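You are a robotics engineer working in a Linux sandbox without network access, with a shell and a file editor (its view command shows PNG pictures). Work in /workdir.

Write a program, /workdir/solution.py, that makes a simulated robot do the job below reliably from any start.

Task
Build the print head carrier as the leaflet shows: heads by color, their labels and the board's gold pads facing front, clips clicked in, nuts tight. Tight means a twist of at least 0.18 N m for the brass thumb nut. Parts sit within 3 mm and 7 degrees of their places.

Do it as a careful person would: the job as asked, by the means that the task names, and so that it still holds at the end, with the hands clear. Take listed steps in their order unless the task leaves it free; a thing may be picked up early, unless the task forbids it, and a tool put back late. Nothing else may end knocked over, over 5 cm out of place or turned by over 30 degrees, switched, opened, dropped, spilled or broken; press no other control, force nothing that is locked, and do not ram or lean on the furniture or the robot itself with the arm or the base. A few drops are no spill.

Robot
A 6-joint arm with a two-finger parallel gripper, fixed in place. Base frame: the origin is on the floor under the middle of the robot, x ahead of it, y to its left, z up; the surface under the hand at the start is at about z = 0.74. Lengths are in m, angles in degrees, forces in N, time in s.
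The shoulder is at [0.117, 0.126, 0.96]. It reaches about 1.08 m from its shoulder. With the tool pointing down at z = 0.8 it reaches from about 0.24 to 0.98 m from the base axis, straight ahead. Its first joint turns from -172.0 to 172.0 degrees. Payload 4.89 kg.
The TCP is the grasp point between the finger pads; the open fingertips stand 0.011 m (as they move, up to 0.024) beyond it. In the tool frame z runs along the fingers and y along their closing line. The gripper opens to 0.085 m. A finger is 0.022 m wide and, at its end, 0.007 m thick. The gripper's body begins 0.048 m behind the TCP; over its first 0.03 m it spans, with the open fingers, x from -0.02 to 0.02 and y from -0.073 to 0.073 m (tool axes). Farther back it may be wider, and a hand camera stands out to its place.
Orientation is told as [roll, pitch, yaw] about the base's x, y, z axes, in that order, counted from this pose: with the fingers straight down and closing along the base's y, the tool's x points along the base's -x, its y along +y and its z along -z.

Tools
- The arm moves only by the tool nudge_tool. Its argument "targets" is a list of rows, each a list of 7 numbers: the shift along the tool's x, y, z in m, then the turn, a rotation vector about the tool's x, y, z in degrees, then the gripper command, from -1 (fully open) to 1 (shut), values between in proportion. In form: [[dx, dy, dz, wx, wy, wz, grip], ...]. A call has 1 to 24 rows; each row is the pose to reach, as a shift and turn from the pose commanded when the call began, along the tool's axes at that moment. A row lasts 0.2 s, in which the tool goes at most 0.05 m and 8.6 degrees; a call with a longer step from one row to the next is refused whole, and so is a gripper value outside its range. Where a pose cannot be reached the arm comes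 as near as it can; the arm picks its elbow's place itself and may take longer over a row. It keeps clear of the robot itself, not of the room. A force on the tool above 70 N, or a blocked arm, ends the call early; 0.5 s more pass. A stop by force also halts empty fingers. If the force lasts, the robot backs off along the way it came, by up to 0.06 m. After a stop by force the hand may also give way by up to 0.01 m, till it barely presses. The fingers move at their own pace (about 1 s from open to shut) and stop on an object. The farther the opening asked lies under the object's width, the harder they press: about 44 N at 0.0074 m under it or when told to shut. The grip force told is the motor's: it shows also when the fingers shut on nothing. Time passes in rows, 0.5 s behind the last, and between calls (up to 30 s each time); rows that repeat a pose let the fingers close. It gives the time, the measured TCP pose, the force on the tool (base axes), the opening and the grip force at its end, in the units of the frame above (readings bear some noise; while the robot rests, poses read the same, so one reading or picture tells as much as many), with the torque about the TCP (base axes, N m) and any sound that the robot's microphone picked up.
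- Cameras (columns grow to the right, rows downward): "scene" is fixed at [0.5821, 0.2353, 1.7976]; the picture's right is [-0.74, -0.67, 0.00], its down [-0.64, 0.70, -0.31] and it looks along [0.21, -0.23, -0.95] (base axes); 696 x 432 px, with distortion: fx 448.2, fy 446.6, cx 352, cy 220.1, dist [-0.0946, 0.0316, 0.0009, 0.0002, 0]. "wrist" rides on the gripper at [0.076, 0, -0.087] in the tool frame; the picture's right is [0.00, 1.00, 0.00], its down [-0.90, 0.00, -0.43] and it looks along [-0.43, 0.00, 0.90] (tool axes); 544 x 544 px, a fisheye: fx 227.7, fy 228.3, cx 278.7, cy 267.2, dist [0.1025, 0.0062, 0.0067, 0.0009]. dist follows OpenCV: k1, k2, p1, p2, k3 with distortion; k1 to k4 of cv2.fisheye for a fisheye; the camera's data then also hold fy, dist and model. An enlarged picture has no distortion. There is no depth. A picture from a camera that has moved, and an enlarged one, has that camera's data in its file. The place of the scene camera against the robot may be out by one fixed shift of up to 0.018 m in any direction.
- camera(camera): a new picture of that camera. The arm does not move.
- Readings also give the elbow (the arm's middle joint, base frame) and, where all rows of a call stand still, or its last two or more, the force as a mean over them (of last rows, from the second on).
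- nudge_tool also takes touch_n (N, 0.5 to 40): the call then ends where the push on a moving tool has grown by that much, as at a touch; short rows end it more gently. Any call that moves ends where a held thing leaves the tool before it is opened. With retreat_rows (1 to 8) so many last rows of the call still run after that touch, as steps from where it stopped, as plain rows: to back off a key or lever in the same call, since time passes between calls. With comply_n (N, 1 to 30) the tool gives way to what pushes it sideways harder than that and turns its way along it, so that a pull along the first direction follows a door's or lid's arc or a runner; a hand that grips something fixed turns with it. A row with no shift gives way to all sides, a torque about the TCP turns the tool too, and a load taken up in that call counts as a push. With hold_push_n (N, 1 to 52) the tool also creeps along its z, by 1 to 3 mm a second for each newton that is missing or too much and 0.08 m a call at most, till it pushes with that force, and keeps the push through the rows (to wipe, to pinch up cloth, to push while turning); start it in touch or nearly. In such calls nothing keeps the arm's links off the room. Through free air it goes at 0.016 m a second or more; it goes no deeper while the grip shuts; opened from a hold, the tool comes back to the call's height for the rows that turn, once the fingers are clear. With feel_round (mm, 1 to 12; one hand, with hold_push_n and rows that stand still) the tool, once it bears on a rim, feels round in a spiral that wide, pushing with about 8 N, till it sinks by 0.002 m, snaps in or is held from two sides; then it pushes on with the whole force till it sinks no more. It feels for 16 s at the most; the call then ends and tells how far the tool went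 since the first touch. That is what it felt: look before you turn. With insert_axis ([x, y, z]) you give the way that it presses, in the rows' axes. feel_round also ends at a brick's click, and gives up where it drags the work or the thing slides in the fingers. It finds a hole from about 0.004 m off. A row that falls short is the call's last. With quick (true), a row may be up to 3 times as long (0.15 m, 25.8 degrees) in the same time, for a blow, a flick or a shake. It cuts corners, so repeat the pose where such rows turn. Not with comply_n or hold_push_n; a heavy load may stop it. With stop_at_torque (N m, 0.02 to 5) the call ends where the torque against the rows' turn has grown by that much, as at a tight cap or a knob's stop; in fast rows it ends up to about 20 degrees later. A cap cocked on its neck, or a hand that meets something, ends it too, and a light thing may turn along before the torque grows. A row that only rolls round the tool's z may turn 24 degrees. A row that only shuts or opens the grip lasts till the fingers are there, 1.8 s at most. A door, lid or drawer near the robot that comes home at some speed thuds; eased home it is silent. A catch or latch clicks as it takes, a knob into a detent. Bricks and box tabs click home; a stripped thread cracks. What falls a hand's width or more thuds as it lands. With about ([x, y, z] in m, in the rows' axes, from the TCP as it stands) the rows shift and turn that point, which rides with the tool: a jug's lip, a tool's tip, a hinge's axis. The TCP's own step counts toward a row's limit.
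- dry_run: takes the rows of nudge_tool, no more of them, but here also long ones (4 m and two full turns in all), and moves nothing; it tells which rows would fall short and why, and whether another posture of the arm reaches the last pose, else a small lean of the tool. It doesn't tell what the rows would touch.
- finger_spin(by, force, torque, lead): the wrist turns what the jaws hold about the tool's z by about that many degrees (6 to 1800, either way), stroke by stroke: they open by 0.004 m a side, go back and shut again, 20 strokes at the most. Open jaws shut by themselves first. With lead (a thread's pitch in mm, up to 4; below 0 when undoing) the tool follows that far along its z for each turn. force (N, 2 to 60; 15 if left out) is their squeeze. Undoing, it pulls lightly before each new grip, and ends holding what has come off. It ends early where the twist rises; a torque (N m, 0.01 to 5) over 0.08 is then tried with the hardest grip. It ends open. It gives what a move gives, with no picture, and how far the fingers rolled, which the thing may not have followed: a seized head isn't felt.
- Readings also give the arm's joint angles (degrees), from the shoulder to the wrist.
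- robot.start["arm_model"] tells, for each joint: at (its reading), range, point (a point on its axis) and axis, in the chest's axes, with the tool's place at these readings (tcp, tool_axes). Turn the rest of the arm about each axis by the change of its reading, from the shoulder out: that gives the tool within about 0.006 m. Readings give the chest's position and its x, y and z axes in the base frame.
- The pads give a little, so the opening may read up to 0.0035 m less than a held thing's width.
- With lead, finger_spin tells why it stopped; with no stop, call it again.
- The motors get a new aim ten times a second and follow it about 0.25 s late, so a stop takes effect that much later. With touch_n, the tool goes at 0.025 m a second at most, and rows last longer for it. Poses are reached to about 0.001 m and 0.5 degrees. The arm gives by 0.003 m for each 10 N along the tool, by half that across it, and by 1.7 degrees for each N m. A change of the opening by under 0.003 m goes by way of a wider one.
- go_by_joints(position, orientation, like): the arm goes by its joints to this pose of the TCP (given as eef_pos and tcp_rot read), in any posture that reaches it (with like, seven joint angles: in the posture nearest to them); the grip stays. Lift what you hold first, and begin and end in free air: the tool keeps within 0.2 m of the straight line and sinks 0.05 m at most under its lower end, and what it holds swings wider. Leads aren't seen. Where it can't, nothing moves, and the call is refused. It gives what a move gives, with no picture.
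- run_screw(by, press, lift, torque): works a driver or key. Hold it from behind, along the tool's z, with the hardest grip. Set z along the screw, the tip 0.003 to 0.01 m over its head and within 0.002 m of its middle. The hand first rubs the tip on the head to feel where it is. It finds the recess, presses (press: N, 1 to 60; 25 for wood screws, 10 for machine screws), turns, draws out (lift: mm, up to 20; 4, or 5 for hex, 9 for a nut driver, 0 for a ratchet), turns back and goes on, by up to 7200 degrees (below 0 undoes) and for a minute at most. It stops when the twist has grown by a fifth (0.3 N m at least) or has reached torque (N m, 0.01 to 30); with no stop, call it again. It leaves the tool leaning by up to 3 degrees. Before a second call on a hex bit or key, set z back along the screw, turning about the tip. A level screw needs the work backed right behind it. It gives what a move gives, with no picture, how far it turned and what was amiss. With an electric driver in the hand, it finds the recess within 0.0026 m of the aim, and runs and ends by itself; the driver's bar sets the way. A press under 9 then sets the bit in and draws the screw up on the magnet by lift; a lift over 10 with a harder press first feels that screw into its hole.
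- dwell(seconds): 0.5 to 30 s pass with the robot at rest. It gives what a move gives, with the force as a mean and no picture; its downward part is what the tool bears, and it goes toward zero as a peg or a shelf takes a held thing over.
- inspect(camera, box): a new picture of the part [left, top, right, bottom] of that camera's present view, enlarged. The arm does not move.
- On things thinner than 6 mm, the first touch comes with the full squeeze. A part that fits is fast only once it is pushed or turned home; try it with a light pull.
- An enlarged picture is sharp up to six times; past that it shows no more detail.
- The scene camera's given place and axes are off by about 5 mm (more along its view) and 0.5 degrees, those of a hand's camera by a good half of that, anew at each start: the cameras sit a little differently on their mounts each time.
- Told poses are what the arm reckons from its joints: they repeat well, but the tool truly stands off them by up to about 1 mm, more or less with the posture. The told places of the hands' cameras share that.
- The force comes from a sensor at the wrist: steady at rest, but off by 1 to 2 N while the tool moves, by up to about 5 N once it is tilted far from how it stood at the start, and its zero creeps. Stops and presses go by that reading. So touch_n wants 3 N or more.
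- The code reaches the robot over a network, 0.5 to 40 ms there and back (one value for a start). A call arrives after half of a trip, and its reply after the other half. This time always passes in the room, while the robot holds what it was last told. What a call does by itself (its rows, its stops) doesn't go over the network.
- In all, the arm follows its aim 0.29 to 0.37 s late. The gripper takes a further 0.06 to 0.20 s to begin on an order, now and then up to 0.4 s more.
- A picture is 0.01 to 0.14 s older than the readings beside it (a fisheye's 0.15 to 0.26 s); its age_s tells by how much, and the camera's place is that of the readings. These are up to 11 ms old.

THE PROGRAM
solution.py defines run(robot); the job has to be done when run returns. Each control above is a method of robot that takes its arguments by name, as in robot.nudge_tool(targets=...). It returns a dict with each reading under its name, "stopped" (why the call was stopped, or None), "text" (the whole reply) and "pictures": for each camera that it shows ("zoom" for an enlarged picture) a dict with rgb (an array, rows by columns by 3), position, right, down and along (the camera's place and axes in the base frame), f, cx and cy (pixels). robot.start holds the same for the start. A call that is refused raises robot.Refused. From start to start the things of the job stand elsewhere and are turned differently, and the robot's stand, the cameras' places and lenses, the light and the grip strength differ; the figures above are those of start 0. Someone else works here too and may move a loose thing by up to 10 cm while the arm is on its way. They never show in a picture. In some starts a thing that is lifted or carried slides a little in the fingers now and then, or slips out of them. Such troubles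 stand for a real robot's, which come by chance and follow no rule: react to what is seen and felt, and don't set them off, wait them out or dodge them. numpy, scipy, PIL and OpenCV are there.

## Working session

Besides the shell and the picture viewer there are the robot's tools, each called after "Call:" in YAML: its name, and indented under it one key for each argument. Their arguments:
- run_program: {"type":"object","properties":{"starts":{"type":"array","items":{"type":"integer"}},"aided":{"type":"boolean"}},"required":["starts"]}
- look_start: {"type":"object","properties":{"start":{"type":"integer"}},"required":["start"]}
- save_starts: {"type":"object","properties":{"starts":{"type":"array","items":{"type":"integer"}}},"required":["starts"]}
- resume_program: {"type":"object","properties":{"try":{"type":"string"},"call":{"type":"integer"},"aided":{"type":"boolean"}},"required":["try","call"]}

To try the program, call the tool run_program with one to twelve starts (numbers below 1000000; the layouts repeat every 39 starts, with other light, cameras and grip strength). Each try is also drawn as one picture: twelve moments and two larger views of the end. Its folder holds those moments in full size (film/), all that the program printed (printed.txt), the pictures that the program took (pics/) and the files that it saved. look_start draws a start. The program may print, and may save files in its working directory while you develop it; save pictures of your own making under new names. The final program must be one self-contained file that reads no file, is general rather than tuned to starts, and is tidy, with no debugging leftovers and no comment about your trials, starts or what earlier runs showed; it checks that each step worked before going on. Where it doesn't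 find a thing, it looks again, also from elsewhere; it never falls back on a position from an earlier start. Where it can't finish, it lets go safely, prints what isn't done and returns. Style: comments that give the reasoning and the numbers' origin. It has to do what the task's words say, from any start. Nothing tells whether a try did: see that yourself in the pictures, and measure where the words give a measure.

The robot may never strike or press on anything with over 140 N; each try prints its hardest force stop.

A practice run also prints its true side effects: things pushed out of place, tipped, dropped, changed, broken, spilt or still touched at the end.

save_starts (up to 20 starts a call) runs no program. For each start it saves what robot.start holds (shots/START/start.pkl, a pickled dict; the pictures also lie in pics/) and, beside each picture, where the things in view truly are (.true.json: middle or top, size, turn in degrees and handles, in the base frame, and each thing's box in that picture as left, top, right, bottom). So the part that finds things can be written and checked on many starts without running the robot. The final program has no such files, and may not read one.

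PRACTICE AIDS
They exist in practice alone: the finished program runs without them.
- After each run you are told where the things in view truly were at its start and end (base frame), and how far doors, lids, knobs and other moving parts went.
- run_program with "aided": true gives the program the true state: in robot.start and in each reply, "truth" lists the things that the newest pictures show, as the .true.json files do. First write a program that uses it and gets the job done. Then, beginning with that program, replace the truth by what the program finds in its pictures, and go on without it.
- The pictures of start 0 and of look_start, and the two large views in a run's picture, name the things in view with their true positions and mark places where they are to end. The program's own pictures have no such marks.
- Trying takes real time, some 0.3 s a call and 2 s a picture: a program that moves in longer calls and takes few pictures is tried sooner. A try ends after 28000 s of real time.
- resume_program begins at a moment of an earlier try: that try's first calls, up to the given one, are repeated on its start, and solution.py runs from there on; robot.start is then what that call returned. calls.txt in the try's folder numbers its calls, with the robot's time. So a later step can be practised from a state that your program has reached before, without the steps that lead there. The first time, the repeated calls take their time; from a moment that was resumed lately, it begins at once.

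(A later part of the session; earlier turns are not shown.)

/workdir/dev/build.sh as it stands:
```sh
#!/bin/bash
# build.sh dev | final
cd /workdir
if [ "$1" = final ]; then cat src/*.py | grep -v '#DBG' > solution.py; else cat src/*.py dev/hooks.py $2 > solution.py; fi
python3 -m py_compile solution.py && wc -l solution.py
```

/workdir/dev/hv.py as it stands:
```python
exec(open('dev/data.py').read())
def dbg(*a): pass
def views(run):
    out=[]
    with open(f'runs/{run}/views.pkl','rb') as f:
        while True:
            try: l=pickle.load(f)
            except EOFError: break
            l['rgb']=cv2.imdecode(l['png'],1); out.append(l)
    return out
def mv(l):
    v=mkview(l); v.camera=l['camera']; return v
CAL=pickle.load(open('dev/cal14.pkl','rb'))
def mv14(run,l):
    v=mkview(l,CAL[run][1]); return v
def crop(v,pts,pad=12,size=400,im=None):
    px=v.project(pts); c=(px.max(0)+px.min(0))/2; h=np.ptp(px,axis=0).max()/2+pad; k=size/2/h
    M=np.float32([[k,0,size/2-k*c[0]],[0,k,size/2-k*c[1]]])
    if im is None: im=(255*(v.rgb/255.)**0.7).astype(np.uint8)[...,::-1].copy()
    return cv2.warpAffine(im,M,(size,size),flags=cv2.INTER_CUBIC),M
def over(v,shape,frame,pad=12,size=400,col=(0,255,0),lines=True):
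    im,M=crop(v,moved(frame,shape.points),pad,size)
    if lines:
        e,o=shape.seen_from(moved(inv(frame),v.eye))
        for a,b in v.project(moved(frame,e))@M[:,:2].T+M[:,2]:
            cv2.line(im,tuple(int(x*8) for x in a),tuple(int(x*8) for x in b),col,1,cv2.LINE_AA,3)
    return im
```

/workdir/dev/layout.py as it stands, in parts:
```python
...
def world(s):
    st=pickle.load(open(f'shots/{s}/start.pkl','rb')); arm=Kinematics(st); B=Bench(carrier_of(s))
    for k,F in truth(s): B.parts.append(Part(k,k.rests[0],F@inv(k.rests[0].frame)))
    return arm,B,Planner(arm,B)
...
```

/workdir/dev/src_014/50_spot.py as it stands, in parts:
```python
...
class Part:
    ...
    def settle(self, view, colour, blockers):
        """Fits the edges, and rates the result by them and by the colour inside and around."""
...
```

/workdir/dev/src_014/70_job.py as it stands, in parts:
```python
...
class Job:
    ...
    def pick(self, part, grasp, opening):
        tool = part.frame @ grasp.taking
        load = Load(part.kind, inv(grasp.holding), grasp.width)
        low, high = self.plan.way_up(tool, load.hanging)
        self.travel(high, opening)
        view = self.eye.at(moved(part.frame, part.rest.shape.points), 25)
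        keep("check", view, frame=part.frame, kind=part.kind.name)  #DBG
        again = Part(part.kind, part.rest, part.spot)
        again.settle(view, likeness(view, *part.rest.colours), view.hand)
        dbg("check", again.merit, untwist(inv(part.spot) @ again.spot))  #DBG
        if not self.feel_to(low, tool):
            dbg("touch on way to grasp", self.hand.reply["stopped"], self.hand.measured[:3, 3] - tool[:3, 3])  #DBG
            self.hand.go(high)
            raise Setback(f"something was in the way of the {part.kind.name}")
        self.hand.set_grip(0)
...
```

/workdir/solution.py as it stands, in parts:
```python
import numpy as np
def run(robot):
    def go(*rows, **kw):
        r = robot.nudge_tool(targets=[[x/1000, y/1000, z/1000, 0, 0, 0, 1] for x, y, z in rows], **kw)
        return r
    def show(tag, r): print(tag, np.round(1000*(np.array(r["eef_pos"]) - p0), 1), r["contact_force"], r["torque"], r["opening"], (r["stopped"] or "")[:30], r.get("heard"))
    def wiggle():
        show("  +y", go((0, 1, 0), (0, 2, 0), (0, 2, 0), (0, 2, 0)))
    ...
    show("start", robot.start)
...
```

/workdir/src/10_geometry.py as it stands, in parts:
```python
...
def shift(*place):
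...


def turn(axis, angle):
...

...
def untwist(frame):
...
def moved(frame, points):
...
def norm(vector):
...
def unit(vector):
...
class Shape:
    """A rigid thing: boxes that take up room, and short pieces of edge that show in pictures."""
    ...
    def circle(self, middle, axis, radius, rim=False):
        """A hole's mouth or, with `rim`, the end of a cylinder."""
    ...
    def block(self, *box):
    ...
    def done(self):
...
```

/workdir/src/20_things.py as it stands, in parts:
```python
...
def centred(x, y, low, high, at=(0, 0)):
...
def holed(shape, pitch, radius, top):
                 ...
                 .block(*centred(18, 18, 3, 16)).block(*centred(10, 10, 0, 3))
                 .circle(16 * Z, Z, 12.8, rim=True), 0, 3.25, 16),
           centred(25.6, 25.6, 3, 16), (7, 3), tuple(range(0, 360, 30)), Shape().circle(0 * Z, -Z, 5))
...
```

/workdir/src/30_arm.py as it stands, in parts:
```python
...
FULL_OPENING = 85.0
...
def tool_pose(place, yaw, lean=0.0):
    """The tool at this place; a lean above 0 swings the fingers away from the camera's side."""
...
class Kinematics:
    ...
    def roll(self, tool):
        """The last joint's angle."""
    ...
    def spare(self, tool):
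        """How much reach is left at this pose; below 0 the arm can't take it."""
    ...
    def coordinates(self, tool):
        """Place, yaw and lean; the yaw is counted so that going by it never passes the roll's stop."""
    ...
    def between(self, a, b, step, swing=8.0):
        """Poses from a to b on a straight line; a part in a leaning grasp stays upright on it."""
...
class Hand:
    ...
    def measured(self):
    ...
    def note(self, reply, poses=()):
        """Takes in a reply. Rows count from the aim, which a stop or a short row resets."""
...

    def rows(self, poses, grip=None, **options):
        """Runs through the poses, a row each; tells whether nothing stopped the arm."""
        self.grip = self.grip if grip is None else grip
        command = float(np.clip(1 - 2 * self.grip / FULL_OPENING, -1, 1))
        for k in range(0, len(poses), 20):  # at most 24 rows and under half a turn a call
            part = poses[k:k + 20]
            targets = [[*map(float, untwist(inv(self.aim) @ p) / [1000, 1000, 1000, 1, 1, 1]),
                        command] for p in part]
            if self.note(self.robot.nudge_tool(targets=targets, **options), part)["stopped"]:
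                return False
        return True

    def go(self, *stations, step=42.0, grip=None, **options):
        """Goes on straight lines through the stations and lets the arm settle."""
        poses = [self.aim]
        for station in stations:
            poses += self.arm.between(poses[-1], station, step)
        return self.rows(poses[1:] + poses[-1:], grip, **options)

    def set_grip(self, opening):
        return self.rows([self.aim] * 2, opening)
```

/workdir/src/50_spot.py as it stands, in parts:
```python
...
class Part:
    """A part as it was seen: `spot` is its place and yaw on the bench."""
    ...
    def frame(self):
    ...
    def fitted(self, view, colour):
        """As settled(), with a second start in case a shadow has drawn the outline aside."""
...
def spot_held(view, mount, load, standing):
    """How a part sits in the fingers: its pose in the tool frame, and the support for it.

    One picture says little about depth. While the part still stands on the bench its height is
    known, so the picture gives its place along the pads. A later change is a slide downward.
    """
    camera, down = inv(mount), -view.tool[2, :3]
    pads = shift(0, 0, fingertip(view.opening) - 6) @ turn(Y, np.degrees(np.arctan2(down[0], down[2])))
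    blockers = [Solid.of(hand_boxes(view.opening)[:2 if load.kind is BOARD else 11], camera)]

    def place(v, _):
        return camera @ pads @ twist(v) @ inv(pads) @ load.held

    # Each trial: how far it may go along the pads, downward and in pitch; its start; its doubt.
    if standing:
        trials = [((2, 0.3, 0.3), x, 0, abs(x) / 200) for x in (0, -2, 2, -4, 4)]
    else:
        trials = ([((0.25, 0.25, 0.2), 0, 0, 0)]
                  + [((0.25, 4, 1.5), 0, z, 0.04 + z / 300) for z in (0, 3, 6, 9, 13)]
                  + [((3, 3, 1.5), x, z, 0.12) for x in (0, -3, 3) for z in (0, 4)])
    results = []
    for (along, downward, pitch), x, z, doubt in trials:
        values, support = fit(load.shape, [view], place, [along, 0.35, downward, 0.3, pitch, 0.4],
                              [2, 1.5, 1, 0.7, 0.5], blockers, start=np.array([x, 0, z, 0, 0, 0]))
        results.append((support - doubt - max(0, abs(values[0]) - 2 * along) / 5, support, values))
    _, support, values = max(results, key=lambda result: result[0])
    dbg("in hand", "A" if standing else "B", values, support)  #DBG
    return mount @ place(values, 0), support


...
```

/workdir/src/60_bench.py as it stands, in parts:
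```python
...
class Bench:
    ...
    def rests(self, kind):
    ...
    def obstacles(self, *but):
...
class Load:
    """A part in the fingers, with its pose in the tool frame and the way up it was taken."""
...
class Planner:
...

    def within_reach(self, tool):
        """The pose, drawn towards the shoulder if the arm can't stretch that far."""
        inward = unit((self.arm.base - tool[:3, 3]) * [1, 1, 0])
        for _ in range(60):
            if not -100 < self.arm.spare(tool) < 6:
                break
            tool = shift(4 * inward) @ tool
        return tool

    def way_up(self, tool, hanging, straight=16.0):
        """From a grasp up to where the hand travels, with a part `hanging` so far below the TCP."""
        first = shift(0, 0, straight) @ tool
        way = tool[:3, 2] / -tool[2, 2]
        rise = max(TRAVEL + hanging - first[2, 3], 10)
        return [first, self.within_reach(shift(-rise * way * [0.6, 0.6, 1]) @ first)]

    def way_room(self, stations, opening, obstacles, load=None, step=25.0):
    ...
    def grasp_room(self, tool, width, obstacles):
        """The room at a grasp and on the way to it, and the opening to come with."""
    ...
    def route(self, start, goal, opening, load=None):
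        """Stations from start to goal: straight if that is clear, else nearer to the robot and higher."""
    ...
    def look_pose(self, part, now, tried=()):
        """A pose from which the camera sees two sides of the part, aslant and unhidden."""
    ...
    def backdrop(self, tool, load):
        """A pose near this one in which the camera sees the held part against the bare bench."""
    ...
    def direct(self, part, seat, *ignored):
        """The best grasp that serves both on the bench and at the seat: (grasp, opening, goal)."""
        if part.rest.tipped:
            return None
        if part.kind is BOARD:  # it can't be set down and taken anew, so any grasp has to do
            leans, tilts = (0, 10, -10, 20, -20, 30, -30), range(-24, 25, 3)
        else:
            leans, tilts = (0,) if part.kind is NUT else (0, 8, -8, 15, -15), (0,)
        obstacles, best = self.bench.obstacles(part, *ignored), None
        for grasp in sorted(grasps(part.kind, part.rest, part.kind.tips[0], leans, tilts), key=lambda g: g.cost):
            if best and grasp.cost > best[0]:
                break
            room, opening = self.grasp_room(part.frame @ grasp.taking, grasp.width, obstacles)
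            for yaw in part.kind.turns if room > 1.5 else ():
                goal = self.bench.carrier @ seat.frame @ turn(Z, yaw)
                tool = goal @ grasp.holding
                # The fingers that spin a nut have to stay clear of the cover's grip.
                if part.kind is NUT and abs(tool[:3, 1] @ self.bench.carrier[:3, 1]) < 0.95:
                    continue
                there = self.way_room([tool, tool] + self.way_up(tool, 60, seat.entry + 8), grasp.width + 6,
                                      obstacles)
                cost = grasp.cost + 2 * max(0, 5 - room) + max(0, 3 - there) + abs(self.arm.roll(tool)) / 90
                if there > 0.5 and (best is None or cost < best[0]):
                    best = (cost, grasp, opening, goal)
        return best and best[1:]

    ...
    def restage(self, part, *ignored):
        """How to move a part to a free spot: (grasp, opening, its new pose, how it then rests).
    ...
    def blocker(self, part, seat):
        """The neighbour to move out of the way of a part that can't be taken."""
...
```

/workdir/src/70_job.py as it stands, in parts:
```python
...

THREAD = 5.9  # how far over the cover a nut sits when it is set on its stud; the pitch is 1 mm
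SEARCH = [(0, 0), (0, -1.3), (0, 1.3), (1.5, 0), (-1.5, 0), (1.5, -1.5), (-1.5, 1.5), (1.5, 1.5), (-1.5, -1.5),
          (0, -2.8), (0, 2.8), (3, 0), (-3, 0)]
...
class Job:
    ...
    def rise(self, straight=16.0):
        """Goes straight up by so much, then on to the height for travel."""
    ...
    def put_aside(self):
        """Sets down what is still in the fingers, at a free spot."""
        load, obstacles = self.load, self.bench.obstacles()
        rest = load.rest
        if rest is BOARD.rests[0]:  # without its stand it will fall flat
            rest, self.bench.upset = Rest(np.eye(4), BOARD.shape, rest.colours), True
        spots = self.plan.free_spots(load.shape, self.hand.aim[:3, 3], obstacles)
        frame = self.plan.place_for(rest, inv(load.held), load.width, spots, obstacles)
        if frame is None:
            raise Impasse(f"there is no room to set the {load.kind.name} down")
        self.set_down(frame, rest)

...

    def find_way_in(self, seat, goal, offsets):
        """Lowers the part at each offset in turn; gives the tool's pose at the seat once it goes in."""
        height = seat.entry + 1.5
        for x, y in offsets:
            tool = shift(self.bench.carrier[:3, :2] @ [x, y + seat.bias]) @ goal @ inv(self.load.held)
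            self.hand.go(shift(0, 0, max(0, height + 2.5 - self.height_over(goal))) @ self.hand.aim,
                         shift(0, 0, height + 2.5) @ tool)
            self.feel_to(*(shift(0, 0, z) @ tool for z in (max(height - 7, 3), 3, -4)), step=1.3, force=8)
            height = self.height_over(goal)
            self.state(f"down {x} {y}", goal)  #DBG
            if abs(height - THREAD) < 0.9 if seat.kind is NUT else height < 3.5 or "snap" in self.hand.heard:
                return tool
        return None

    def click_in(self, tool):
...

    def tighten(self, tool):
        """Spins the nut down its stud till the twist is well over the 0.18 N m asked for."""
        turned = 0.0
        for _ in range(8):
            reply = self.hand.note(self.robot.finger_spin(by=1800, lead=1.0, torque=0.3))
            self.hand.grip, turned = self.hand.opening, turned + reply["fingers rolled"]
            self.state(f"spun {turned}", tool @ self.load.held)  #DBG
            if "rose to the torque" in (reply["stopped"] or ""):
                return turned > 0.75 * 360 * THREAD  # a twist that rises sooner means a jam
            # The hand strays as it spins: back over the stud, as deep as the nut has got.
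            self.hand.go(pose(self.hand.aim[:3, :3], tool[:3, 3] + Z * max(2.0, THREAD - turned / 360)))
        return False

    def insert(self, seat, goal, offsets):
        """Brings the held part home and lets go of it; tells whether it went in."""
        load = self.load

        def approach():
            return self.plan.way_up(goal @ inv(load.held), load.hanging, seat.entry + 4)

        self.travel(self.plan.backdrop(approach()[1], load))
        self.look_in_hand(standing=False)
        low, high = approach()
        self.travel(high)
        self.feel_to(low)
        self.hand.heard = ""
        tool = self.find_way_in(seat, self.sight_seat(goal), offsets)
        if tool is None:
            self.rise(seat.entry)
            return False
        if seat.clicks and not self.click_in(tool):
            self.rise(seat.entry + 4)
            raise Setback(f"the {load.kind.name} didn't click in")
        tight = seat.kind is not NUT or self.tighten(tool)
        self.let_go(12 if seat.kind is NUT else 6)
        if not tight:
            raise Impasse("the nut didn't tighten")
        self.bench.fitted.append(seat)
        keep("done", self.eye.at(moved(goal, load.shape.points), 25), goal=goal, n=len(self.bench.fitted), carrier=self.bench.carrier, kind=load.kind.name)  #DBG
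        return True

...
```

```bash
cd /workdir && python3 - <<'EOF'
import re
p='src/70_job.py'; s=open(p).read()
s=s.replace('''THREAD = 5.9  # how far over the cover a nut sits when it is set on its stud; the pitch is 1 mm
''','''THREAD = 6.0  # the turns from the stud's tip down to the cover, at a pitch of 1 mm
''')
s=s.replace('''            if abs(height - THREAD) < 0.9 if seat.kind is NUT else height < 3.5 or "snap" in self.hand.heard:
                return tool
        return None
''','''            if self.on_stud() if seat.kind is NUT else height < 3.5 or "snap" in self.hand.heard:
                return tool
        return None
''')
s=s.replace('''    def find_way_in(self''','''    def on_stud(self):
        """Whether the nut has caught on its stud: it then holds against a nudge with some 5 N."""
        aim, before = self.hand.aim, self.hand.force
        self.hand.go(aim @ shift(0, 2, 0), step=1)
        held = (before - self.hand.force) @ aim[:3, 1]
        dbg("on stud", held)  #DBG
        self.hand.go(aim, step=1)
        return held > 2.5

    def find_way_in(self''')
a=s.index('    def tighten(self'); b=s.index('    def insert(self')
s=s[:a]+'''    def tighten(self):
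        """Spins the nut down its stud; tells whether the twist rose past the 0.18 N m asked for."""
        turned = 0.0
        for _ in range(8):
            reply = self.hand.note(self.robot.finger_spin(by=1800, lead=1.0, torque=0.2))
            turned += reply["fingers rolled"]
            dbg("spun", turned, reply["stopped"], self.hand.measured[:3, 3])  #DBG
            # A twist that rises well before the thread's end is a snag, not the seat.
            if "rose to the torque" in (reply["stopped"] or "") and turned > 0.8 * 360 * THREAD:
                # Some more for a margin; a weak grip slips before that, which does no harm.
                self.hand.note(self.robot.finger_spin(by=240, lead=1.0, torque=0.3))
                dbg("margin", self.hand.reply["fingers rolled"], self.hand.reply["stopped"])  #DBG
                return True
        return False

'''+s[b:]
s=s.replace("self.tighten(tool)","self.tighten()")
open(p,'w').write(s)
p='src/50_spot.py'; s=open(p).read()
s=s.replace('''+ [((3, 3, 1.5), x, z, 0.12) for x in (0, -3, 3) for z in (0, 4)])''','''+ [((3, 3, 1.5), x, z, 0.12 if max(load.shape.size) > 60 else 0.3)
                     for x in (0, -3, 3) for z in (0, 4)])''')
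open(p,'w').write(s)
EOF
cat dev/data.py dev/load.py | head -50
cat > dev/b7.py <<'EOF'
exec(open('dev/hv.py').read())
last=[0]
def dbg(*a): last[0]=a
D=[]
for r in sorted(glob.glob('runs/014_*')):
    run=r[5:]; mount=MOUNT@CAL[run][1]
    D+=[(run,l,mv14(run,l),mount) for l in views(run) if l['tag'] in 'AB' and l['kind']==NUT.name]
for rim in (12.5,12.8,13.0,None):
    sh=Shape(3).block(*centred(24, 9, 3, 16)).block(*centred(9, 24, 3, 16)).block(*centred(18, 18, 3, 16)).block(*centred(10, 10, 0, 3))
    sh.circle(16*Z,Z,rim or 12.6,rim=True)
    holed(sh,0,3.25,16)
    if rim is None: holed(sh,0,3.25,16); holed(sh,0,3.25,16); holed(sh,0,3.25,16)
    NUT.shape=sh.done(); out=[]
    for run,l,v,mount in D:
        if l['tag']=='A':
            load=Load(NUT,NUT.rests[0],l['held'],0); h,s=spot_held(v,mount,load,True); A=np.r_[last[0][2],s]; load.held=h if s>.55 else load.held
        else:
            h,s=spot_held(v,mount,load,False); Bv=np.r_[last[0][2],s]; out.append(np.r_[A[[0,6]],Bv[[0,2,4,6]]])
    out=np.array(out); print(rim,'med',np.median(out,0),'sd',out.std(0),'z',out[:,3].round(1))
EOF
python3 dev/b7.py
```

```text
exec(open('dev/load.py').read())
KINDS={s.kind.name:s.kind for s in SEATS}
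def mkview(l,E=np.eye(4)):
    t=l['told'];v=View(dict(rgb=l['rgb'],f=l['f'],cx=l['c'][0],cy=l['c'][1],right=t[:3,0],down=t[:3,1],along=t[:3,2],position=t[:3,3]/1000),l['tool'],l.get('opening',85));v.camera=v.told@E;return v
def truth(s):
    th={}
    for c in('scene','wrist'):
        for t in json.load(open(f'shots/{s%39}/pics/000_{c}.true.json'))['things']: th[(t['name'],tuple(t['centre']))]=t
    return [(KINDS[t['name']],shift(t['centre'][0]*1000,t['centre'][1]*1000,t['foot_top_z'][0]*1000)@turn(Z,t['yaw'])) for t in th.values()]
def draw(view,shape,frame,col=(0,255,0),im=None):
    if im is None: im=(255*(view.rgb/255.)**0.7).astype(np.uint8)[...,::-1].copy()
    e,o=shape.seen_from(moved(inv(frame),view.eye))
    for a,b in view.project(moved(frame,e)):
        cv2.line(im,tuple(int(x) for x in np.clip(a,-999,2000)*8),tuple(int(x) for x in np.clip(b,-999,2000)*8),col,1,cv2.LINE_AA,3)
    return im
def sheet(ims,n,size=None,name='dev/m.png'):
    if size: ims=[cv2.resize(i,(size,size),interpolation=cv2.INTER_AREA) for i in ims]
    ims=list(ims)
    while len(ims)%n: ims.append(ims[0]*0)
    cv2.imwrite(name,np.vstack([np.hstack(ims[k:k+n]) for k in range(0,len(ims),n)]))
import glob,pickle,json,sys,time
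for f in sorted(glob.glob('/workdir/src/*.py')): exec(compile(open(f).read(),f,'exec'))
np.set_printoptions(precision=2,suppress=True,linewidth=200)
12.5 med [-0.73  0.9  -0.01  0.01 -0.02  1.  ] sd [0.43 0.11 0.1  0.3  0.33 0.01] z [ 0.2 -0.   0.  -0.1 -0.2 -0.  -0.1 -0.1 -0.  -0.   0.1  0.1  0.2  0.2  0.   0.1  0.   1.   0.9  0.1]
12.8 med [-0.48  0.88 -0.03  0.04  0.01  1.  ] sd [0.4  0.12 0.04 0.39 0.41 0.05] z [ 0.1  0.7  0.  -0.1 -0.  -0.  -0.  -0.1  0.8 -0.  -0.   0.   0.8  0.8  0.6  0.   0.9  0.8  0.8 -0.1]
13.0 med [-0.53  0.89 -0.    0.01  0.01  1.  ] sd [0.42 0.14 0.09 0.2  0.48 0.02] z [-0.   0.6  0.6  0.   0.   0.   0.   0.   0.   0.   0.  -0.3  0.  -0.   0.   0.   0.   0.   0.   0. ]
None med [-0.56  0.91  0.01 -0.01 -0.04  1.  ] sd [0.42 0.12 0.04 0.2  0.57 0.05] z [ 0.1  0.5  0.4  0.4 -0.  -0.1 -0.1 -0.  -0.1 -0.  -0.1 -0.  -0.   0.5  0.   0.  -0.1 -0.1 -0.1  0.1]
```

```bash
cd /workdir && sed -i 's/.circle(16 \* Z, Z, 12.8, rim=True)/.circle(16 * Z, Z, 13, rim=True)/' src/20_things.py && dev/build.sh dev
```

```text
1704 solution.py
```

Call:
run_program:
  starts: [15,11]
  aided: true

```text
start 15: the program ran to its end; ended at 707 s after 191 calls; force stops 0; side effects: none; picture: runs/019_start15/film.png
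truly, at the start (base frame, m): rod bearing middle [0.69, 0.044, 0.75], turned 18.0 degrees; rod bearing middle [0.727, 0.385, 0.75], turned 58.0 degrees; oil felt middle [0.71, 0.121, 0.75], turned 3.0 degrees; bearing cover middle [1.022, 0.063, 0.749], turned -102.0 degrees; contact board middle [1.02, 0.321, 0.769], turned -77.0 degrees; brass thumb nut middle [0.856, 0.328, 0.748], turned -177.0 degrees; brass thumb nut middle [0.818, 0.399, 0.748], turned -75.0 degrees; encoder fork middle [0.846, 0.26, 0.753], turned 70.0 degrees; line sensor middle [0.987, -0.087, 0.754], turned -104.0 degrees; cable clamp middle [0.841, -0.229, 0.752], turned -77.0 degrees; belt anchor middle [1.045, -0.124, 0.751], turned -98.0 degrees; black print head middle [0.89, -0.095, 0.772], turned 60.0 degrees; cyan print head middle [0.749, -0.125, 0.772], turned -113.0 degrees; magenta print head middle [0.676, -0.202, 0.772], turned -132.0 degrees; yellow print head middle [0.741, -0.276, 0.772], turned -78.0 degrees; latch bar middle [0.885, -0.385, 0.747], turned 144.0 degrees
truly, at the end (base frame, m): bearing cover middle [0.884, 0.064, 0.793], turned 90.0 degrees; contact board middle [1.02, 0.321, 0.769], turned -77.0 degrees; brass thumb nut middle [0.883, 0.011, 0.798], turned -70.0 degrees; brass thumb nut middle [0.883, 0.119, 0.798], turned 143.0 degrees; encoder fork middle [0.846, 0.26, 0.753], turned 70.0 degrees; line sensor middle [0.987, -0.087, 0.754], turned -104.0 degrees; cable clamp middle [0.841, -0.229, 0.752], turned -77.0 degrees; belt anchor middle [1.045, -0.124, 0.751], turned -98.0 degrees; black print head middle [0.89, -0.095, 0.772], turned 60.0 degrees; cyan print head middle [0.749, -0.125, 0.772], turned -113.0 degrees; magenta print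 head middle [0.676, -0.202, 0.772], turned -132.0 degrees; yellow print head middle [0.741, -0.276, 0.772], turned -78.0 degrees; latch bar middle [0.885, -0.385, 0.747], turned 144.0 degrees
Stopped: row 1 steps farther than a row can; nothing moved. Not done: belt anchor, cable clamp, line sensor, encoder fork, contact board, black print head, cyan print head, magenta print head, yellow print head, latch bar.

start 11: the program ran to its end; ended at 1156 s after 409 calls; force stops 0; side effects: none; picture: runs/019_start11/film.png
truly, at the start (base frame, m): rod bearing middle [0.618, 0.243, 0.75], turned 17.0 degrees; rod bearing middle [0.802, 0.26, 0.75], turned -172.0 degrees; oil felt middle [0.629, 0.496, 0.75], turned 71.0 degrees; bearing cover middle [0.575, 0.161, 0.749], turned 170.0 degrees; contact board middle [0.714, 0.354, 0.769], turned -70.0 degrees; brass thumb nut middle [0.596, 0.363, 0.748], turned -103.0 degrees; brass thumb nut middle [0.81, 0.327, 0.748], turned 65.0 degrees; encoder fork middle [0.646, -0.233, 0.753], turned 44.0 degrees; line sensor middle [0.867, -0.234, 0.754], turned 164.0 degrees; cable clamp middle [0.829, -0.218, 0.752], turned 10.0 degrees; belt anchor middle [0.966, -0.139, 0.751], turned 136.0 degrees; black print head middle [0.625, 0.066, 0.772], turned -91.0 degrees; cyan print head middle [0.655, -0.079, 0.772], turned 51.0 degrees; magenta print head middle [0.786, -0.071, 0.772], turned 62.0 degrees; yellow print head middle [0.744, -0.126, 0.772], turned -69.0 degrees; latch bar middle [0.859, -0.38, 0.747], turned -49.0 degrees
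truly, at the end (base frame, m): bearing cover middle [0.784, 0.114, 0.793], turned -90.0 degrees; contact board middle [0.752, 0.115, 0.787], turned -90.0 degrees; brass thumb nut middle [0.783, 0.169, 0.798], turned -171.0 degrees; brass thumb nut middle [0.783, 0.061, 0.798], turned 52.0 degrees; encoder fork middle [0.751, 0.201, 0.778], turned 90.0 degrees; line sensor middle [0.707, 0.201, 0.778], turned 90.0 degrees; cable clamp middle [0.745, 0.029, 0.776], turned -90.0 degrees; belt anchor middle [0.823, 0.115, 0.775], turned -90.0 degrees; black print head middle [0.725, 0.151, 0.796], turned -90.0 degrees; cyan print head middle [0.725, 0.127, 0.796], turned -90.0 degrees; magenta print head middle [0.725, 0.103, 0.796], turned -90.0 degrees; yellow print head middle [0.725, 0.079, 0.796], turned -90.0 degrees; latch bar middle [0.725, 0.115, 0.836], turned 90.0 degrees; slotted block middle [0.714, 0.354, 0.749], turned -70.0 degrees
Trying again: the fingers missed the rod bearing.
```

```bash
cd /workdir; tail -25 runs/019_start15/dbg.txt | cut -c1-250; tail -5 runs/019_start15/calls.txt; grep -E "spun|margin|on stud|SETBACK|down [0-9-]|restage|blocker" runs/019_start11/dbg.txt | cut -c1-130
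```

```text
 487  pic 41 done
 487 ===== brass thumb nut 475.70
 489  pic 42 look brass thumb nut
 490 examine brass thumb nut [[0.93 0 [ -0.9 0.02 0. -102.97 0. ]]]
 490 oriented [[0 0.93 0.00]]
 491 direct 1.82 39.60
 501 gripped 25.60 25.20 36.10 [ 0.36 0.7 -0.7 -0.2 0.1 -0.04]
 502  pic 43 A
 502 in hand A [-0.11 -0.07 -0. -0.01 -0.01 0. ] 1.00
 516  pic 44 B
 516 in hand B [ 0.03 -0.04 0.07 -0.01 0.02 0. ] 1.00
 523  pic 45 seat
 523 seat [ 0.02 0.15 -0.1 ] 0.00 told-aim [-0.14 -0.14 -0.02 -0.04 0.05 0.17]
 526 down 0 0 off [ 0.36 -0.13 6.84] F [-0.9 0.6 0. ] [-0.09 -0.09 0.01] 25.20 stopped in row 6: the force on the tool changed by as much as was asked; the commanded pose now lies on the row's line, as far along as the tool got 
 528 on stud 7.20
 585 spun 970.00 None [882.6 10.76 824.78]
 659 spun 1870.00 None [883.1 10.86 824.38]
 697 spun 2173.00 the twist at the wrist rose to the torque asked for [882.4 10.26 824.88]
 711 margin 0.00 the twist at the wrist rose to the torque asked for
 714  pic 46 done
 714 ===== belt anchor 699.30
 717  pic 47 look belt anchor
 718 examine belt anchor [[0.90 0 [ 0.36 -0.89 -0.5 -179.17 0. ]]]
 718 oriented [[0 0.90 0.22]]
 718 restage 9.22 46.00 [678.31 9.85] 0 0
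186 699.3 s inspect
187 701.1 s nudge_tool
188 701.1 s inspect
189 703.6 s nudge_tool
190 706.8 s nudge_tool
  98 SETBACK the fingers missed the rod bearing
 136 down 0 0 off [0.37 0.21 0.35] F [0. 0.4 1.3] [-0.08 -0.01 0.02] 20.00 stopped in row 16: the force on the tool changed by as 
 189 down 0 0 off [ 0.26 0.23 -0.46] F [-1.3 0.2 6.8] [-0.02 0.06 0.02] 20.00 None 
 232 down 0 0 off [-0.24 0.32 -0.09] F [-0.8 -0.1 5.8] [0.05 0.10 0.01] 20.00 None 
 277 down 0 0 off [-0.24 0.21 0.59] F [0.1 0.2 0.6] [-0.03 -0.01 0.02] 16.00 stopped in row 19: the force on the tool changed by a
 314 down 0 0 off [-0.32 -0.2 6.82] F [-0.3 0.4 0.7] [0.02 -0.01 0.01] 25.90 stopped in row 6: the force on the tool changed by as
 315 on stud 4.20
 365 spun 1140.00 None [783.02 168.59 825.19]
 416 spun 2040.00 None [782.62 167.89 825.09]
 439 spun 2169.00 the twist at the wrist rose to the torque asked for [783.32 167.89 825.29]
 458 margin 240.00 None
 498 down 0 0 off [0.23 0.35 6.98] F [ 0.3 -0.3 1.3] [-0.02 -0.02 0.00] 25.30 stopped in row 9: the force on the tool changed by a
 500 on stud 3.90
 555 spun 970.00 None [782.81 60.07 825.49]
 624 spun 1870.00 None [782.41 60.17 825.59]
 665 spun 2175.00 the twist at the wrist rose to the torque asked for [782.61 60.07 825.99]
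 695 margin 200.00 the twist at the wrist rose to the torque asked for
 739 down 0 0 off [ 0.95 -0.06 -0.2 ] F [0.1 0. 1.1] [0.01 -0.02 0.02] 12.00 stopped in row 16: the force on the tool changed by a
 783 down 0 0 off [ 0.62 0.19 -0.13] F [ 0.4 -0.2 1.1] [0.01 -0.03 0.03] 30.10 stopped in row 16: the force on the tool changed by
 826 down 0 0 off [-0.36 0.09 -0.39] F [-0.3 -0.2 0.6] [0.04 -0.02 0.04] 14.10 stopped in row 16: the force on the tool changed by
 867 down 0 0 off [-0.58 0.11 -0.09] F [1. 0.7 0.8] [0.06 0.02 0.02] 22.10 stopped in row 14: the force on the tool changed by as 
 910 down 0 0 off [-0. 0.02 0.35] F [-0.6 0.9 0.9] [-0.09 -0.09 0.02] 2.40 stopped in row 14: the force on the tool changed by as 
 951 down 0 0 off [-0.32 0.32 -0.41] F [2.1 2.6 8.2] [0.10 -0.10 0.04] 44.00 None snap
 997 down 0 0 off [ 0.36 0.38 -0.17] F [ 0.7 -0.5 10.1] [0.01 -0.04 0.02] 44.00 None snap
1042 down 0 0 off [0.42 0.66 0.33] F [ 1.6 -0.2 8.2] [0.02 -0.12 0.05] 44.00 None snap
1085 down 0 0 off [0.72 0.58 0.13] F [ 0.5 -0.2 8.3] [-0.01 -0.10 0.03] 44.00 None snap
1135 down 0 0 off [-0.06 -0.06 0.32] F [-1.3 1.3 0.2] [-0.20 -0.15 -0.01] 17.90 stopped in row 14: the force on the tool changed b
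```

```bash
cd /workdir && cat > dev/t1.py <<'EOF'
exec(open('dev/layout.py').read())
L=views('019_start15'); now=L[-1]['tool']
arm,B,P=world(15)
for seat in SEATS[:6]:
    B.parts.remove(next(p for p in B.parts if p.kind is seat.kind)); B.fitted.append(seat)
part=next(p for p in B.parts if p.kind is ANCHOR)
g,o,fr,rest=P.restage(part); tool=part.frame@g.taking
low,high=P.way_up(tool,30)
print(g.cost,arm.coordinates(now),arm.coordinates(high),arm.coordinates(tool))
st=P.route(now,high,85)
poses=[now]
for s in st: poses+=arm.between(poses[-1],s,42)
for p in poses: print(arm.coordinates(p),round(arm.spare(p)),round(arm.roll(p)))
EOF
python3 dev/t1.py; python3 - <<'EOF'
import pickle
st=pickle.load(open('/workdir/shots/15/start.pkl','rb')); print(st['arm_model']['range'])
EOF
```

```text
9.222222222222221 [1000.21  -50.82  907.99  -60.03    0.08  -19.96] [1016.63 -120.01  888.     -8.     -0.    -20.  ] [1038.95 -123.15  768.79   -8.     -0.    -20.  ]
[1000.21  -50.82  907.99  -60.03    0.08  -19.96] 11 51
[1002.56  -60.71  905.13  -52.59    0.07  -19.97] 18 42
[1004.9   -70.59  902.28  -45.16    0.05  -19.97] 24 34
[1007.25  -80.48  899.42  -37.73    0.04  -19.98] 29 26
[1009.59  -90.36  896.57  -30.3     0.03  -19.98] 31 17
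[1011.94 -100.24  893.71  -22.86    0.02  -19.99] 33 9
[1014.28 -110.13  890.86  -15.43    0.01  -19.99] 33 1
[1016.63 -120.01  888.     -8.     -0.    -20.  ] 31 -7
[[-170.0, 170.0], [-95.0, 112.0], [0.0, 0.0], [2.0, 164.0], [-66.0, 273.0], [-170.0, 170.0], [-175.0, 175.0]]
```

```bash
cd /workdir && cat > dev/x.py <<'EOF'
def _run(robot):
    print(robot.start["text"][:700])
EOF
dev/build.sh dev dev/x.py; head -3 runs/019_start15/calls.txt; ls runs/019_start15/film | tail -4
```

```text
1706 solution.py
1 2.7 s nudge_tool
2 2.7 s inspect
3 5.0 s nudge_tool
08_256s.png
09_421s.png
10_511s.png
11_707s.png
```

Call:
resume_program:
  try: "019_start15"
  call: 189
  aided: true

```text
start 15: the program ran to its end; ended at 704 s after 0 calls; force stops 0; side effects: none; picture: runs/020_start15/film.png
truly, at the start (base frame, m): rod bearing middle [0.69, 0.044, 0.75], turned 18.0 degrees; rod bearing middle [0.727, 0.385, 0.75], turned 58.0 degrees; oil felt middle [0.71, 0.121, 0.75], turned 3.0 degrees; bearing cover middle [1.022, 0.063, 0.749], turned -102.0 degrees; contact board middle [1.02, 0.321, 0.769], turned -77.0 degrees; brass thumb nut middle [0.856, 0.328, 0.748], turned -177.0 degrees; brass thumb nut middle [0.818, 0.399, 0.748], turned -75.0 degrees; encoder fork middle [0.846, 0.26, 0.753], turned 70.0 degrees; line sensor middle [0.987, -0.087, 0.754], turned -104.0 degrees; cable clamp middle [0.841, -0.229, 0.752], turned -77.0 degrees; belt anchor middle [1.045, -0.124, 0.751], turned -98.0 degrees; black print head middle [0.89, -0.095, 0.772], turned 60.0 degrees; cyan print head middle [0.749, -0.125, 0.772], turned -113.0 degrees; magenta print head middle [0.676, -0.202, 0.772], turned -132.0 degrees; yellow print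 head middle [0.741, -0.276, 0.772], turned -78.0 degrees; latch bar middle [0.885, -0.385, 0.747], turned 144.0 degrees
truly, at the end (base frame, m): rod bearing middle [0.883, 0.037, 0.774], turned -90.0 degrees; oil felt middle [0.883, 0.065, 0.774], turned -89.0 degrees; bearing cover middle [0.884, 0.064, 0.793], turned 90.0 degrees; contact board middle [1.02, 0.321, 0.769], turned -77.0 degrees; brass thumb nut middle [0.883, 0.011, 0.798], turned -70.0 degrees; brass thumb nut middle [0.883, 0.119, 0.798], turned 143.0 degrees; encoder fork middle [0.846, 0.26, 0.753], turned 70.0 degrees; line sensor middle [0.987, -0.087, 0.754], turned -104.0 degrees; cable clamp middle [0.841, -0.229, 0.752], turned -77.0 degrees; belt anchor middle [1.045, -0.124, 0.751], turned -98.0 degrees; black print head middle [0.89, -0.095, 0.772], turned 60.0 degrees; cyan print head middle [0.749, -0.125, 0.772], turned -113.0 degrees; magenta print head middle [0.676, -0.202, 0.772], turned -132.0 degrees; yellow print head middle [0.741, -0.276, 0.772], turned -78.0 degrees; latch bar middle [0.885, -0.385, 0.747], turned 144.0 degrees; carrier leaflet middle [1.183, 0.123, 0.873], turned -89.0 degrees
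t: 703.6
eef_pos: [1.0001, -0.0542, 0.9065]
tcp_rot: [0.0, -18.3, -65.9]
contact_force: [-0.7, 0.7, 0.2]
torque: [-0.08, -0.05, 0.02]
opening: 0.0464
grasp_force: 0.2
joint angles: [-7.5, 77.2, 0.0, 3.2, 90.2, 105.5, 57.1]
elbow: [0.472, -0.0472, 1.054]
out of reach, approached as far as the arm can: row 2 (row 2: joint 3 at its end (1 is at the shoulder); short by 0.004 m and 6.0 degrees)
joints allow a turn about the tool's z of: [110.0, -230.0]
chest position: [0.0, 0.0, 0.9601]
chest axes: [[1.0, 0.0, 0.0], [0.0, 1.0, 0.0], [0.0, 0.0, 1.0]]
```

```bash
cd /workdir && sed -i 's/^g,o,fr,rest=P.restage/part.spot=shift(.36,-.89,0)@part.spot@turn(Z,-179.17)\ng,o,fr,rest=P.restage/' dev/t1.py && python3 dev/t1.py
```

```text
9.222222222222221 [1000.21  -50.82  907.99  -60.03    0.08  -19.96] [1016.93 -121.31  888.   -187.17    0.     20.  ] [1039.3  -124.13  768.79 -187.17    0.     20.  ]
[1000.21  -50.82  907.99  -60.03    0.08  -19.96] 11 51
[1001.01  -54.18  907.04  -66.08    0.07  -18.06] -1 57
[1001.8   -57.54  906.09  -72.13    0.07  -16.15] -11 63
[1002.6   -60.89  905.13  -78.19    0.07  -14.25] -21 69
[1003.4   -64.25  904.18  -84.24    0.06  -12.35] -30 75
[1004.19  -67.61  903.23  -90.3     0.06  -10.45] -37 81
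[1004.99  -70.96  902.28  -96.35    0.05   -8.54] -42 86
[1005.79  -74.32  901.33 -102.41    0.05   -6.64] -45 92
[1006.58  -77.68  900.38 -108.46    0.05   -4.74] -47 97
[1007.38  -81.03  899.42 -114.52    0.04   -2.83] -48 102
[1008.17  -84.39  898.47 -120.57    0.04   -0.93] -46 108
[1008.97  -87.75  897.52 -126.63    0.04    0.97] -43 113
[1009.77  -91.1   896.57 -132.68    0.03    2.87] -38 119
[1010.56  -94.46  895.62 -138.73    0.03    4.78] -32 124
[1011.36  -97.82  894.66 -144.79    0.03    6.68] -26 130
[1012.16 -101.17  893.71 -150.84    0.02    8.58] -18 136
[1012.95 -104.53  892.76 -156.9     0.02   10.49] -9 141
[1013.75 -107.89  891.81 -162.95    0.01   12.39] -1 147
[1014.55 -111.24  890.86 -169.01    0.01   14.29] 8 153
[1015.34 -114.6   889.9  -175.06    0.01   16.19] 16 160
[1016.14 -117.96  888.95 -181.12    0.     18.1 ] 24 166
[1016.93 -121.31  888.   -187.17    0.     20.  ] 30 172
```

```bash
cd /workdir && python3 - <<'EOF'
p='src/30_arm.py'; s=open(p).read()
a=s.index('    def rows(self'); b=s.index('    def set_grip')
s=s[:a]+'''    def rows(self, poses, grip=None, **options):
        """Runs through the poses in one call, a row each; tells whether the arm got to the last."""
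        self.grip = self.grip if grip is None else grip
        command = float(np.clip(1 - 2 * self.grip / FULL_OPENING, -1, 1))
        targets = [[*map(float, untwist(inv(self.aim) @ p) / [1000, 1000, 1000, 1, 1, 1]), command]
                   for p in poses]
        reply = self.note(self.robot.nudge_tool(targets=targets, **options), poses)
        return not reply["stopped"] and "out of reach" not in reply["text"]

    def go(self, *stations, step=42.0, grip=None, **options):
        """Goes on straight lines through the stations; a repeated last row lets the arm settle."""
        poses = [self.aim]
        for station in stations:
            poses += self.arm.between(poses[-1], station, step)
        calls = [poses[k:k + 20] for k in range(1, len(poses), 20)]  # each under half a turn
        return all(self.rows(part + part[-1:], grip, **options) for part in calls)

'''+s[b:]
open(p,'w').write(s)
p='src/60_bench.py'; s=open(p).read()
a=s.index('    def within_reach'); b=s.index('    def way_up')
s=s[:a]+'''    def within_reach(self, tool):
        """The pose, drawn towards the shoulder and turned off the roll's stop as far as need be."""
        inward = unit((self.arm.base - tool[:3, 3]) * [1, 1, 0])
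        for _ in range(60):
            roll = self.arm.roll(tool)
            if abs(roll) > self.arm.roll_limit - 0.5:
                tool = tool @ turn(Z, -np.sign(roll))
            elif -100 < self.arm.spare(tool) < 6:
                tool = shift(4 * inward) @ tool
            else:
                break
        return tool

'''+s[b:]
s=s.replace('''                room, opening = self.grasp_room(part.frame @ grasp.taking, grasp.width, obstacles)
                if room > 1.2:
                    takeable.append((grasp.cost + 2 * max(0, 5 - room), len(takeable), grasp, opening))
''','''                tool = part.frame @ grasp.taking
                room, opening = self.grasp_room(tool, grasp.width, obstacles)
                if room > 1.2:
                    cost = grasp.cost + 2 * max(0, 5 - room) + abs(self.arm.roll(tool)) / 90
                    takeable.append((cost, len(takeable), grasp, opening))
''')
open(p,'w').write(s)
p='src/70_job.py'; s=open(p).read()
s=s.replace('''        """Sets down what is still in the fingers, at a free spot."""
''','''        """Sets down what is still in the fingers, at a free spot."""
        self.rise()
''')
open(p,'w').write(s)
EOF
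python3 dev/t1.py | tail -12; cat dev/p1.py
cat > dev/p3.py <<'EOF'
# every travel of the nominal plans: is the chosen route reachable and clear?
exec(open('dev/layout.py').read())
rng=np.random.default_rng(int(sys.argv[1]))
def check(P,a,b,opening,load,tag,out):
    st=P.route(a,b,opening,load); room=P.way_room([a,*st],opening,P.bench.obstacles(),load,30)
    if room<5: out.append(f'{tag} room {room:.0f}')
    return b
for s in range(20):
    arm,B,P=world(s); out=[]
    B.fixtures.append((LEAFLET,B.carrier@shift(0,150,0)@LEAFLET_LEAN)) if len(sys.argv)>2 else 0
    for p in B.parts: p.spot=p.spot@turn(Z,rng.choice(p.kind.turns))
    now=tool_pose(moved(B.carrier,[0,-100,300]),0)
    for seat in SEATS:
        for n in range(6):
            part=min((p for p in B.parts if p.kind is seat.kind),key=lambda p:norm(p.middle-arm.base))
            look=P.look_pose(part,now)
            if look is now: out.append('no look '+part.kind.name)
            now=check(P,now,look,85,None,'look '+part.kind.name,out)
            d=P.direct(part,seat); m=None if d else P.restage(part)
            if not d and not m:
                part=P.blocker(part,seat); m=P.restage(part); now=check(P,now,P.look_pose(part,now),85,None,'look2',out)
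            g,o,target=(d or m)[:3]; load=Load(part.kind,part.rest,inv(g.holding),g.width)
            now=check(P,now,P.way_up(part.frame@g.taking,load.hanging)[1],85,None,'pick '+part.kind.name,out)
            B.parts.remove(part)
            if part.kind is BOARD: B.fixtures.append((STAND,part.frame))
            high=P.way_up(target@g.holding,load.hanging,seat.entry+4 if d else 16)[1]
            if d: now=check(P,now,P.backdrop(high,load),g.width,load,'backdrop '+part.kind.name,out)
            now=check(P,now,high,g.width,load,'carry '+part.kind.name,out)
            if d: B.fitted.append(seat); break
            B.parts.append(Part(part.kind,m[3],m[2]@inv(m[3].frame)))
    print(s,out,flush=True)
EOF
time python3 dev/p3.py 1
```

```text
9.222222222222221 [1000.21  -50.82  907.99  -60.03    0.08  -19.96] [1016.93 -121.31  888.     -7.17    0.    -20.  ] [1039.3  -124.13  768.79   -7.17    0.    -20.  ]
[1000.21  -50.82  907.99  -60.03    0.08  -19.96] 11 51
[1002.6   -60.89  905.13  -52.48    0.07  -19.97] 18 42
[1004.99  -70.96  902.28  -44.92    0.05  -19.97] 24 34
[1007.38  -81.03  899.42  -37.37    0.04  -19.98] 29 25
[1009.77  -91.1   896.57  -29.82    0.03  -19.98] 32 17
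[1012.16 -101.17  893.71  -22.27    0.02  -19.99] 33 8
[1014.55 -111.24  890.86  -14.72    0.01  -19.99] 32 0
[1016.93 -121.31  888.     -7.17   -0.    -20.  ] 30 -8
exec(open('dev/layout.py').read())
for s in range(20):
    arm,B,P=world(s); out=[]; t0=time.time(); play(P,B,out)
    print(s,B.carrier[:2,3],round(time.time()-t0),'; '.join(out).replace('np.float64','').replace('(','').replace(')',''))
0 []
1 []
2 []
3 []
4 []
5 []
6 ['pick latch bar room 4']
7 []
8 []
9 []
10 []
11 []
12 []
13 []
14 []
15 []
16 []
17 []
18 []
19 []
real	2m52.017s
user	2m52.055s
sys	0m0.068s
```

```bash
cd /workdir && dev/build.sh dev
```

```text
1709 solution.py
```

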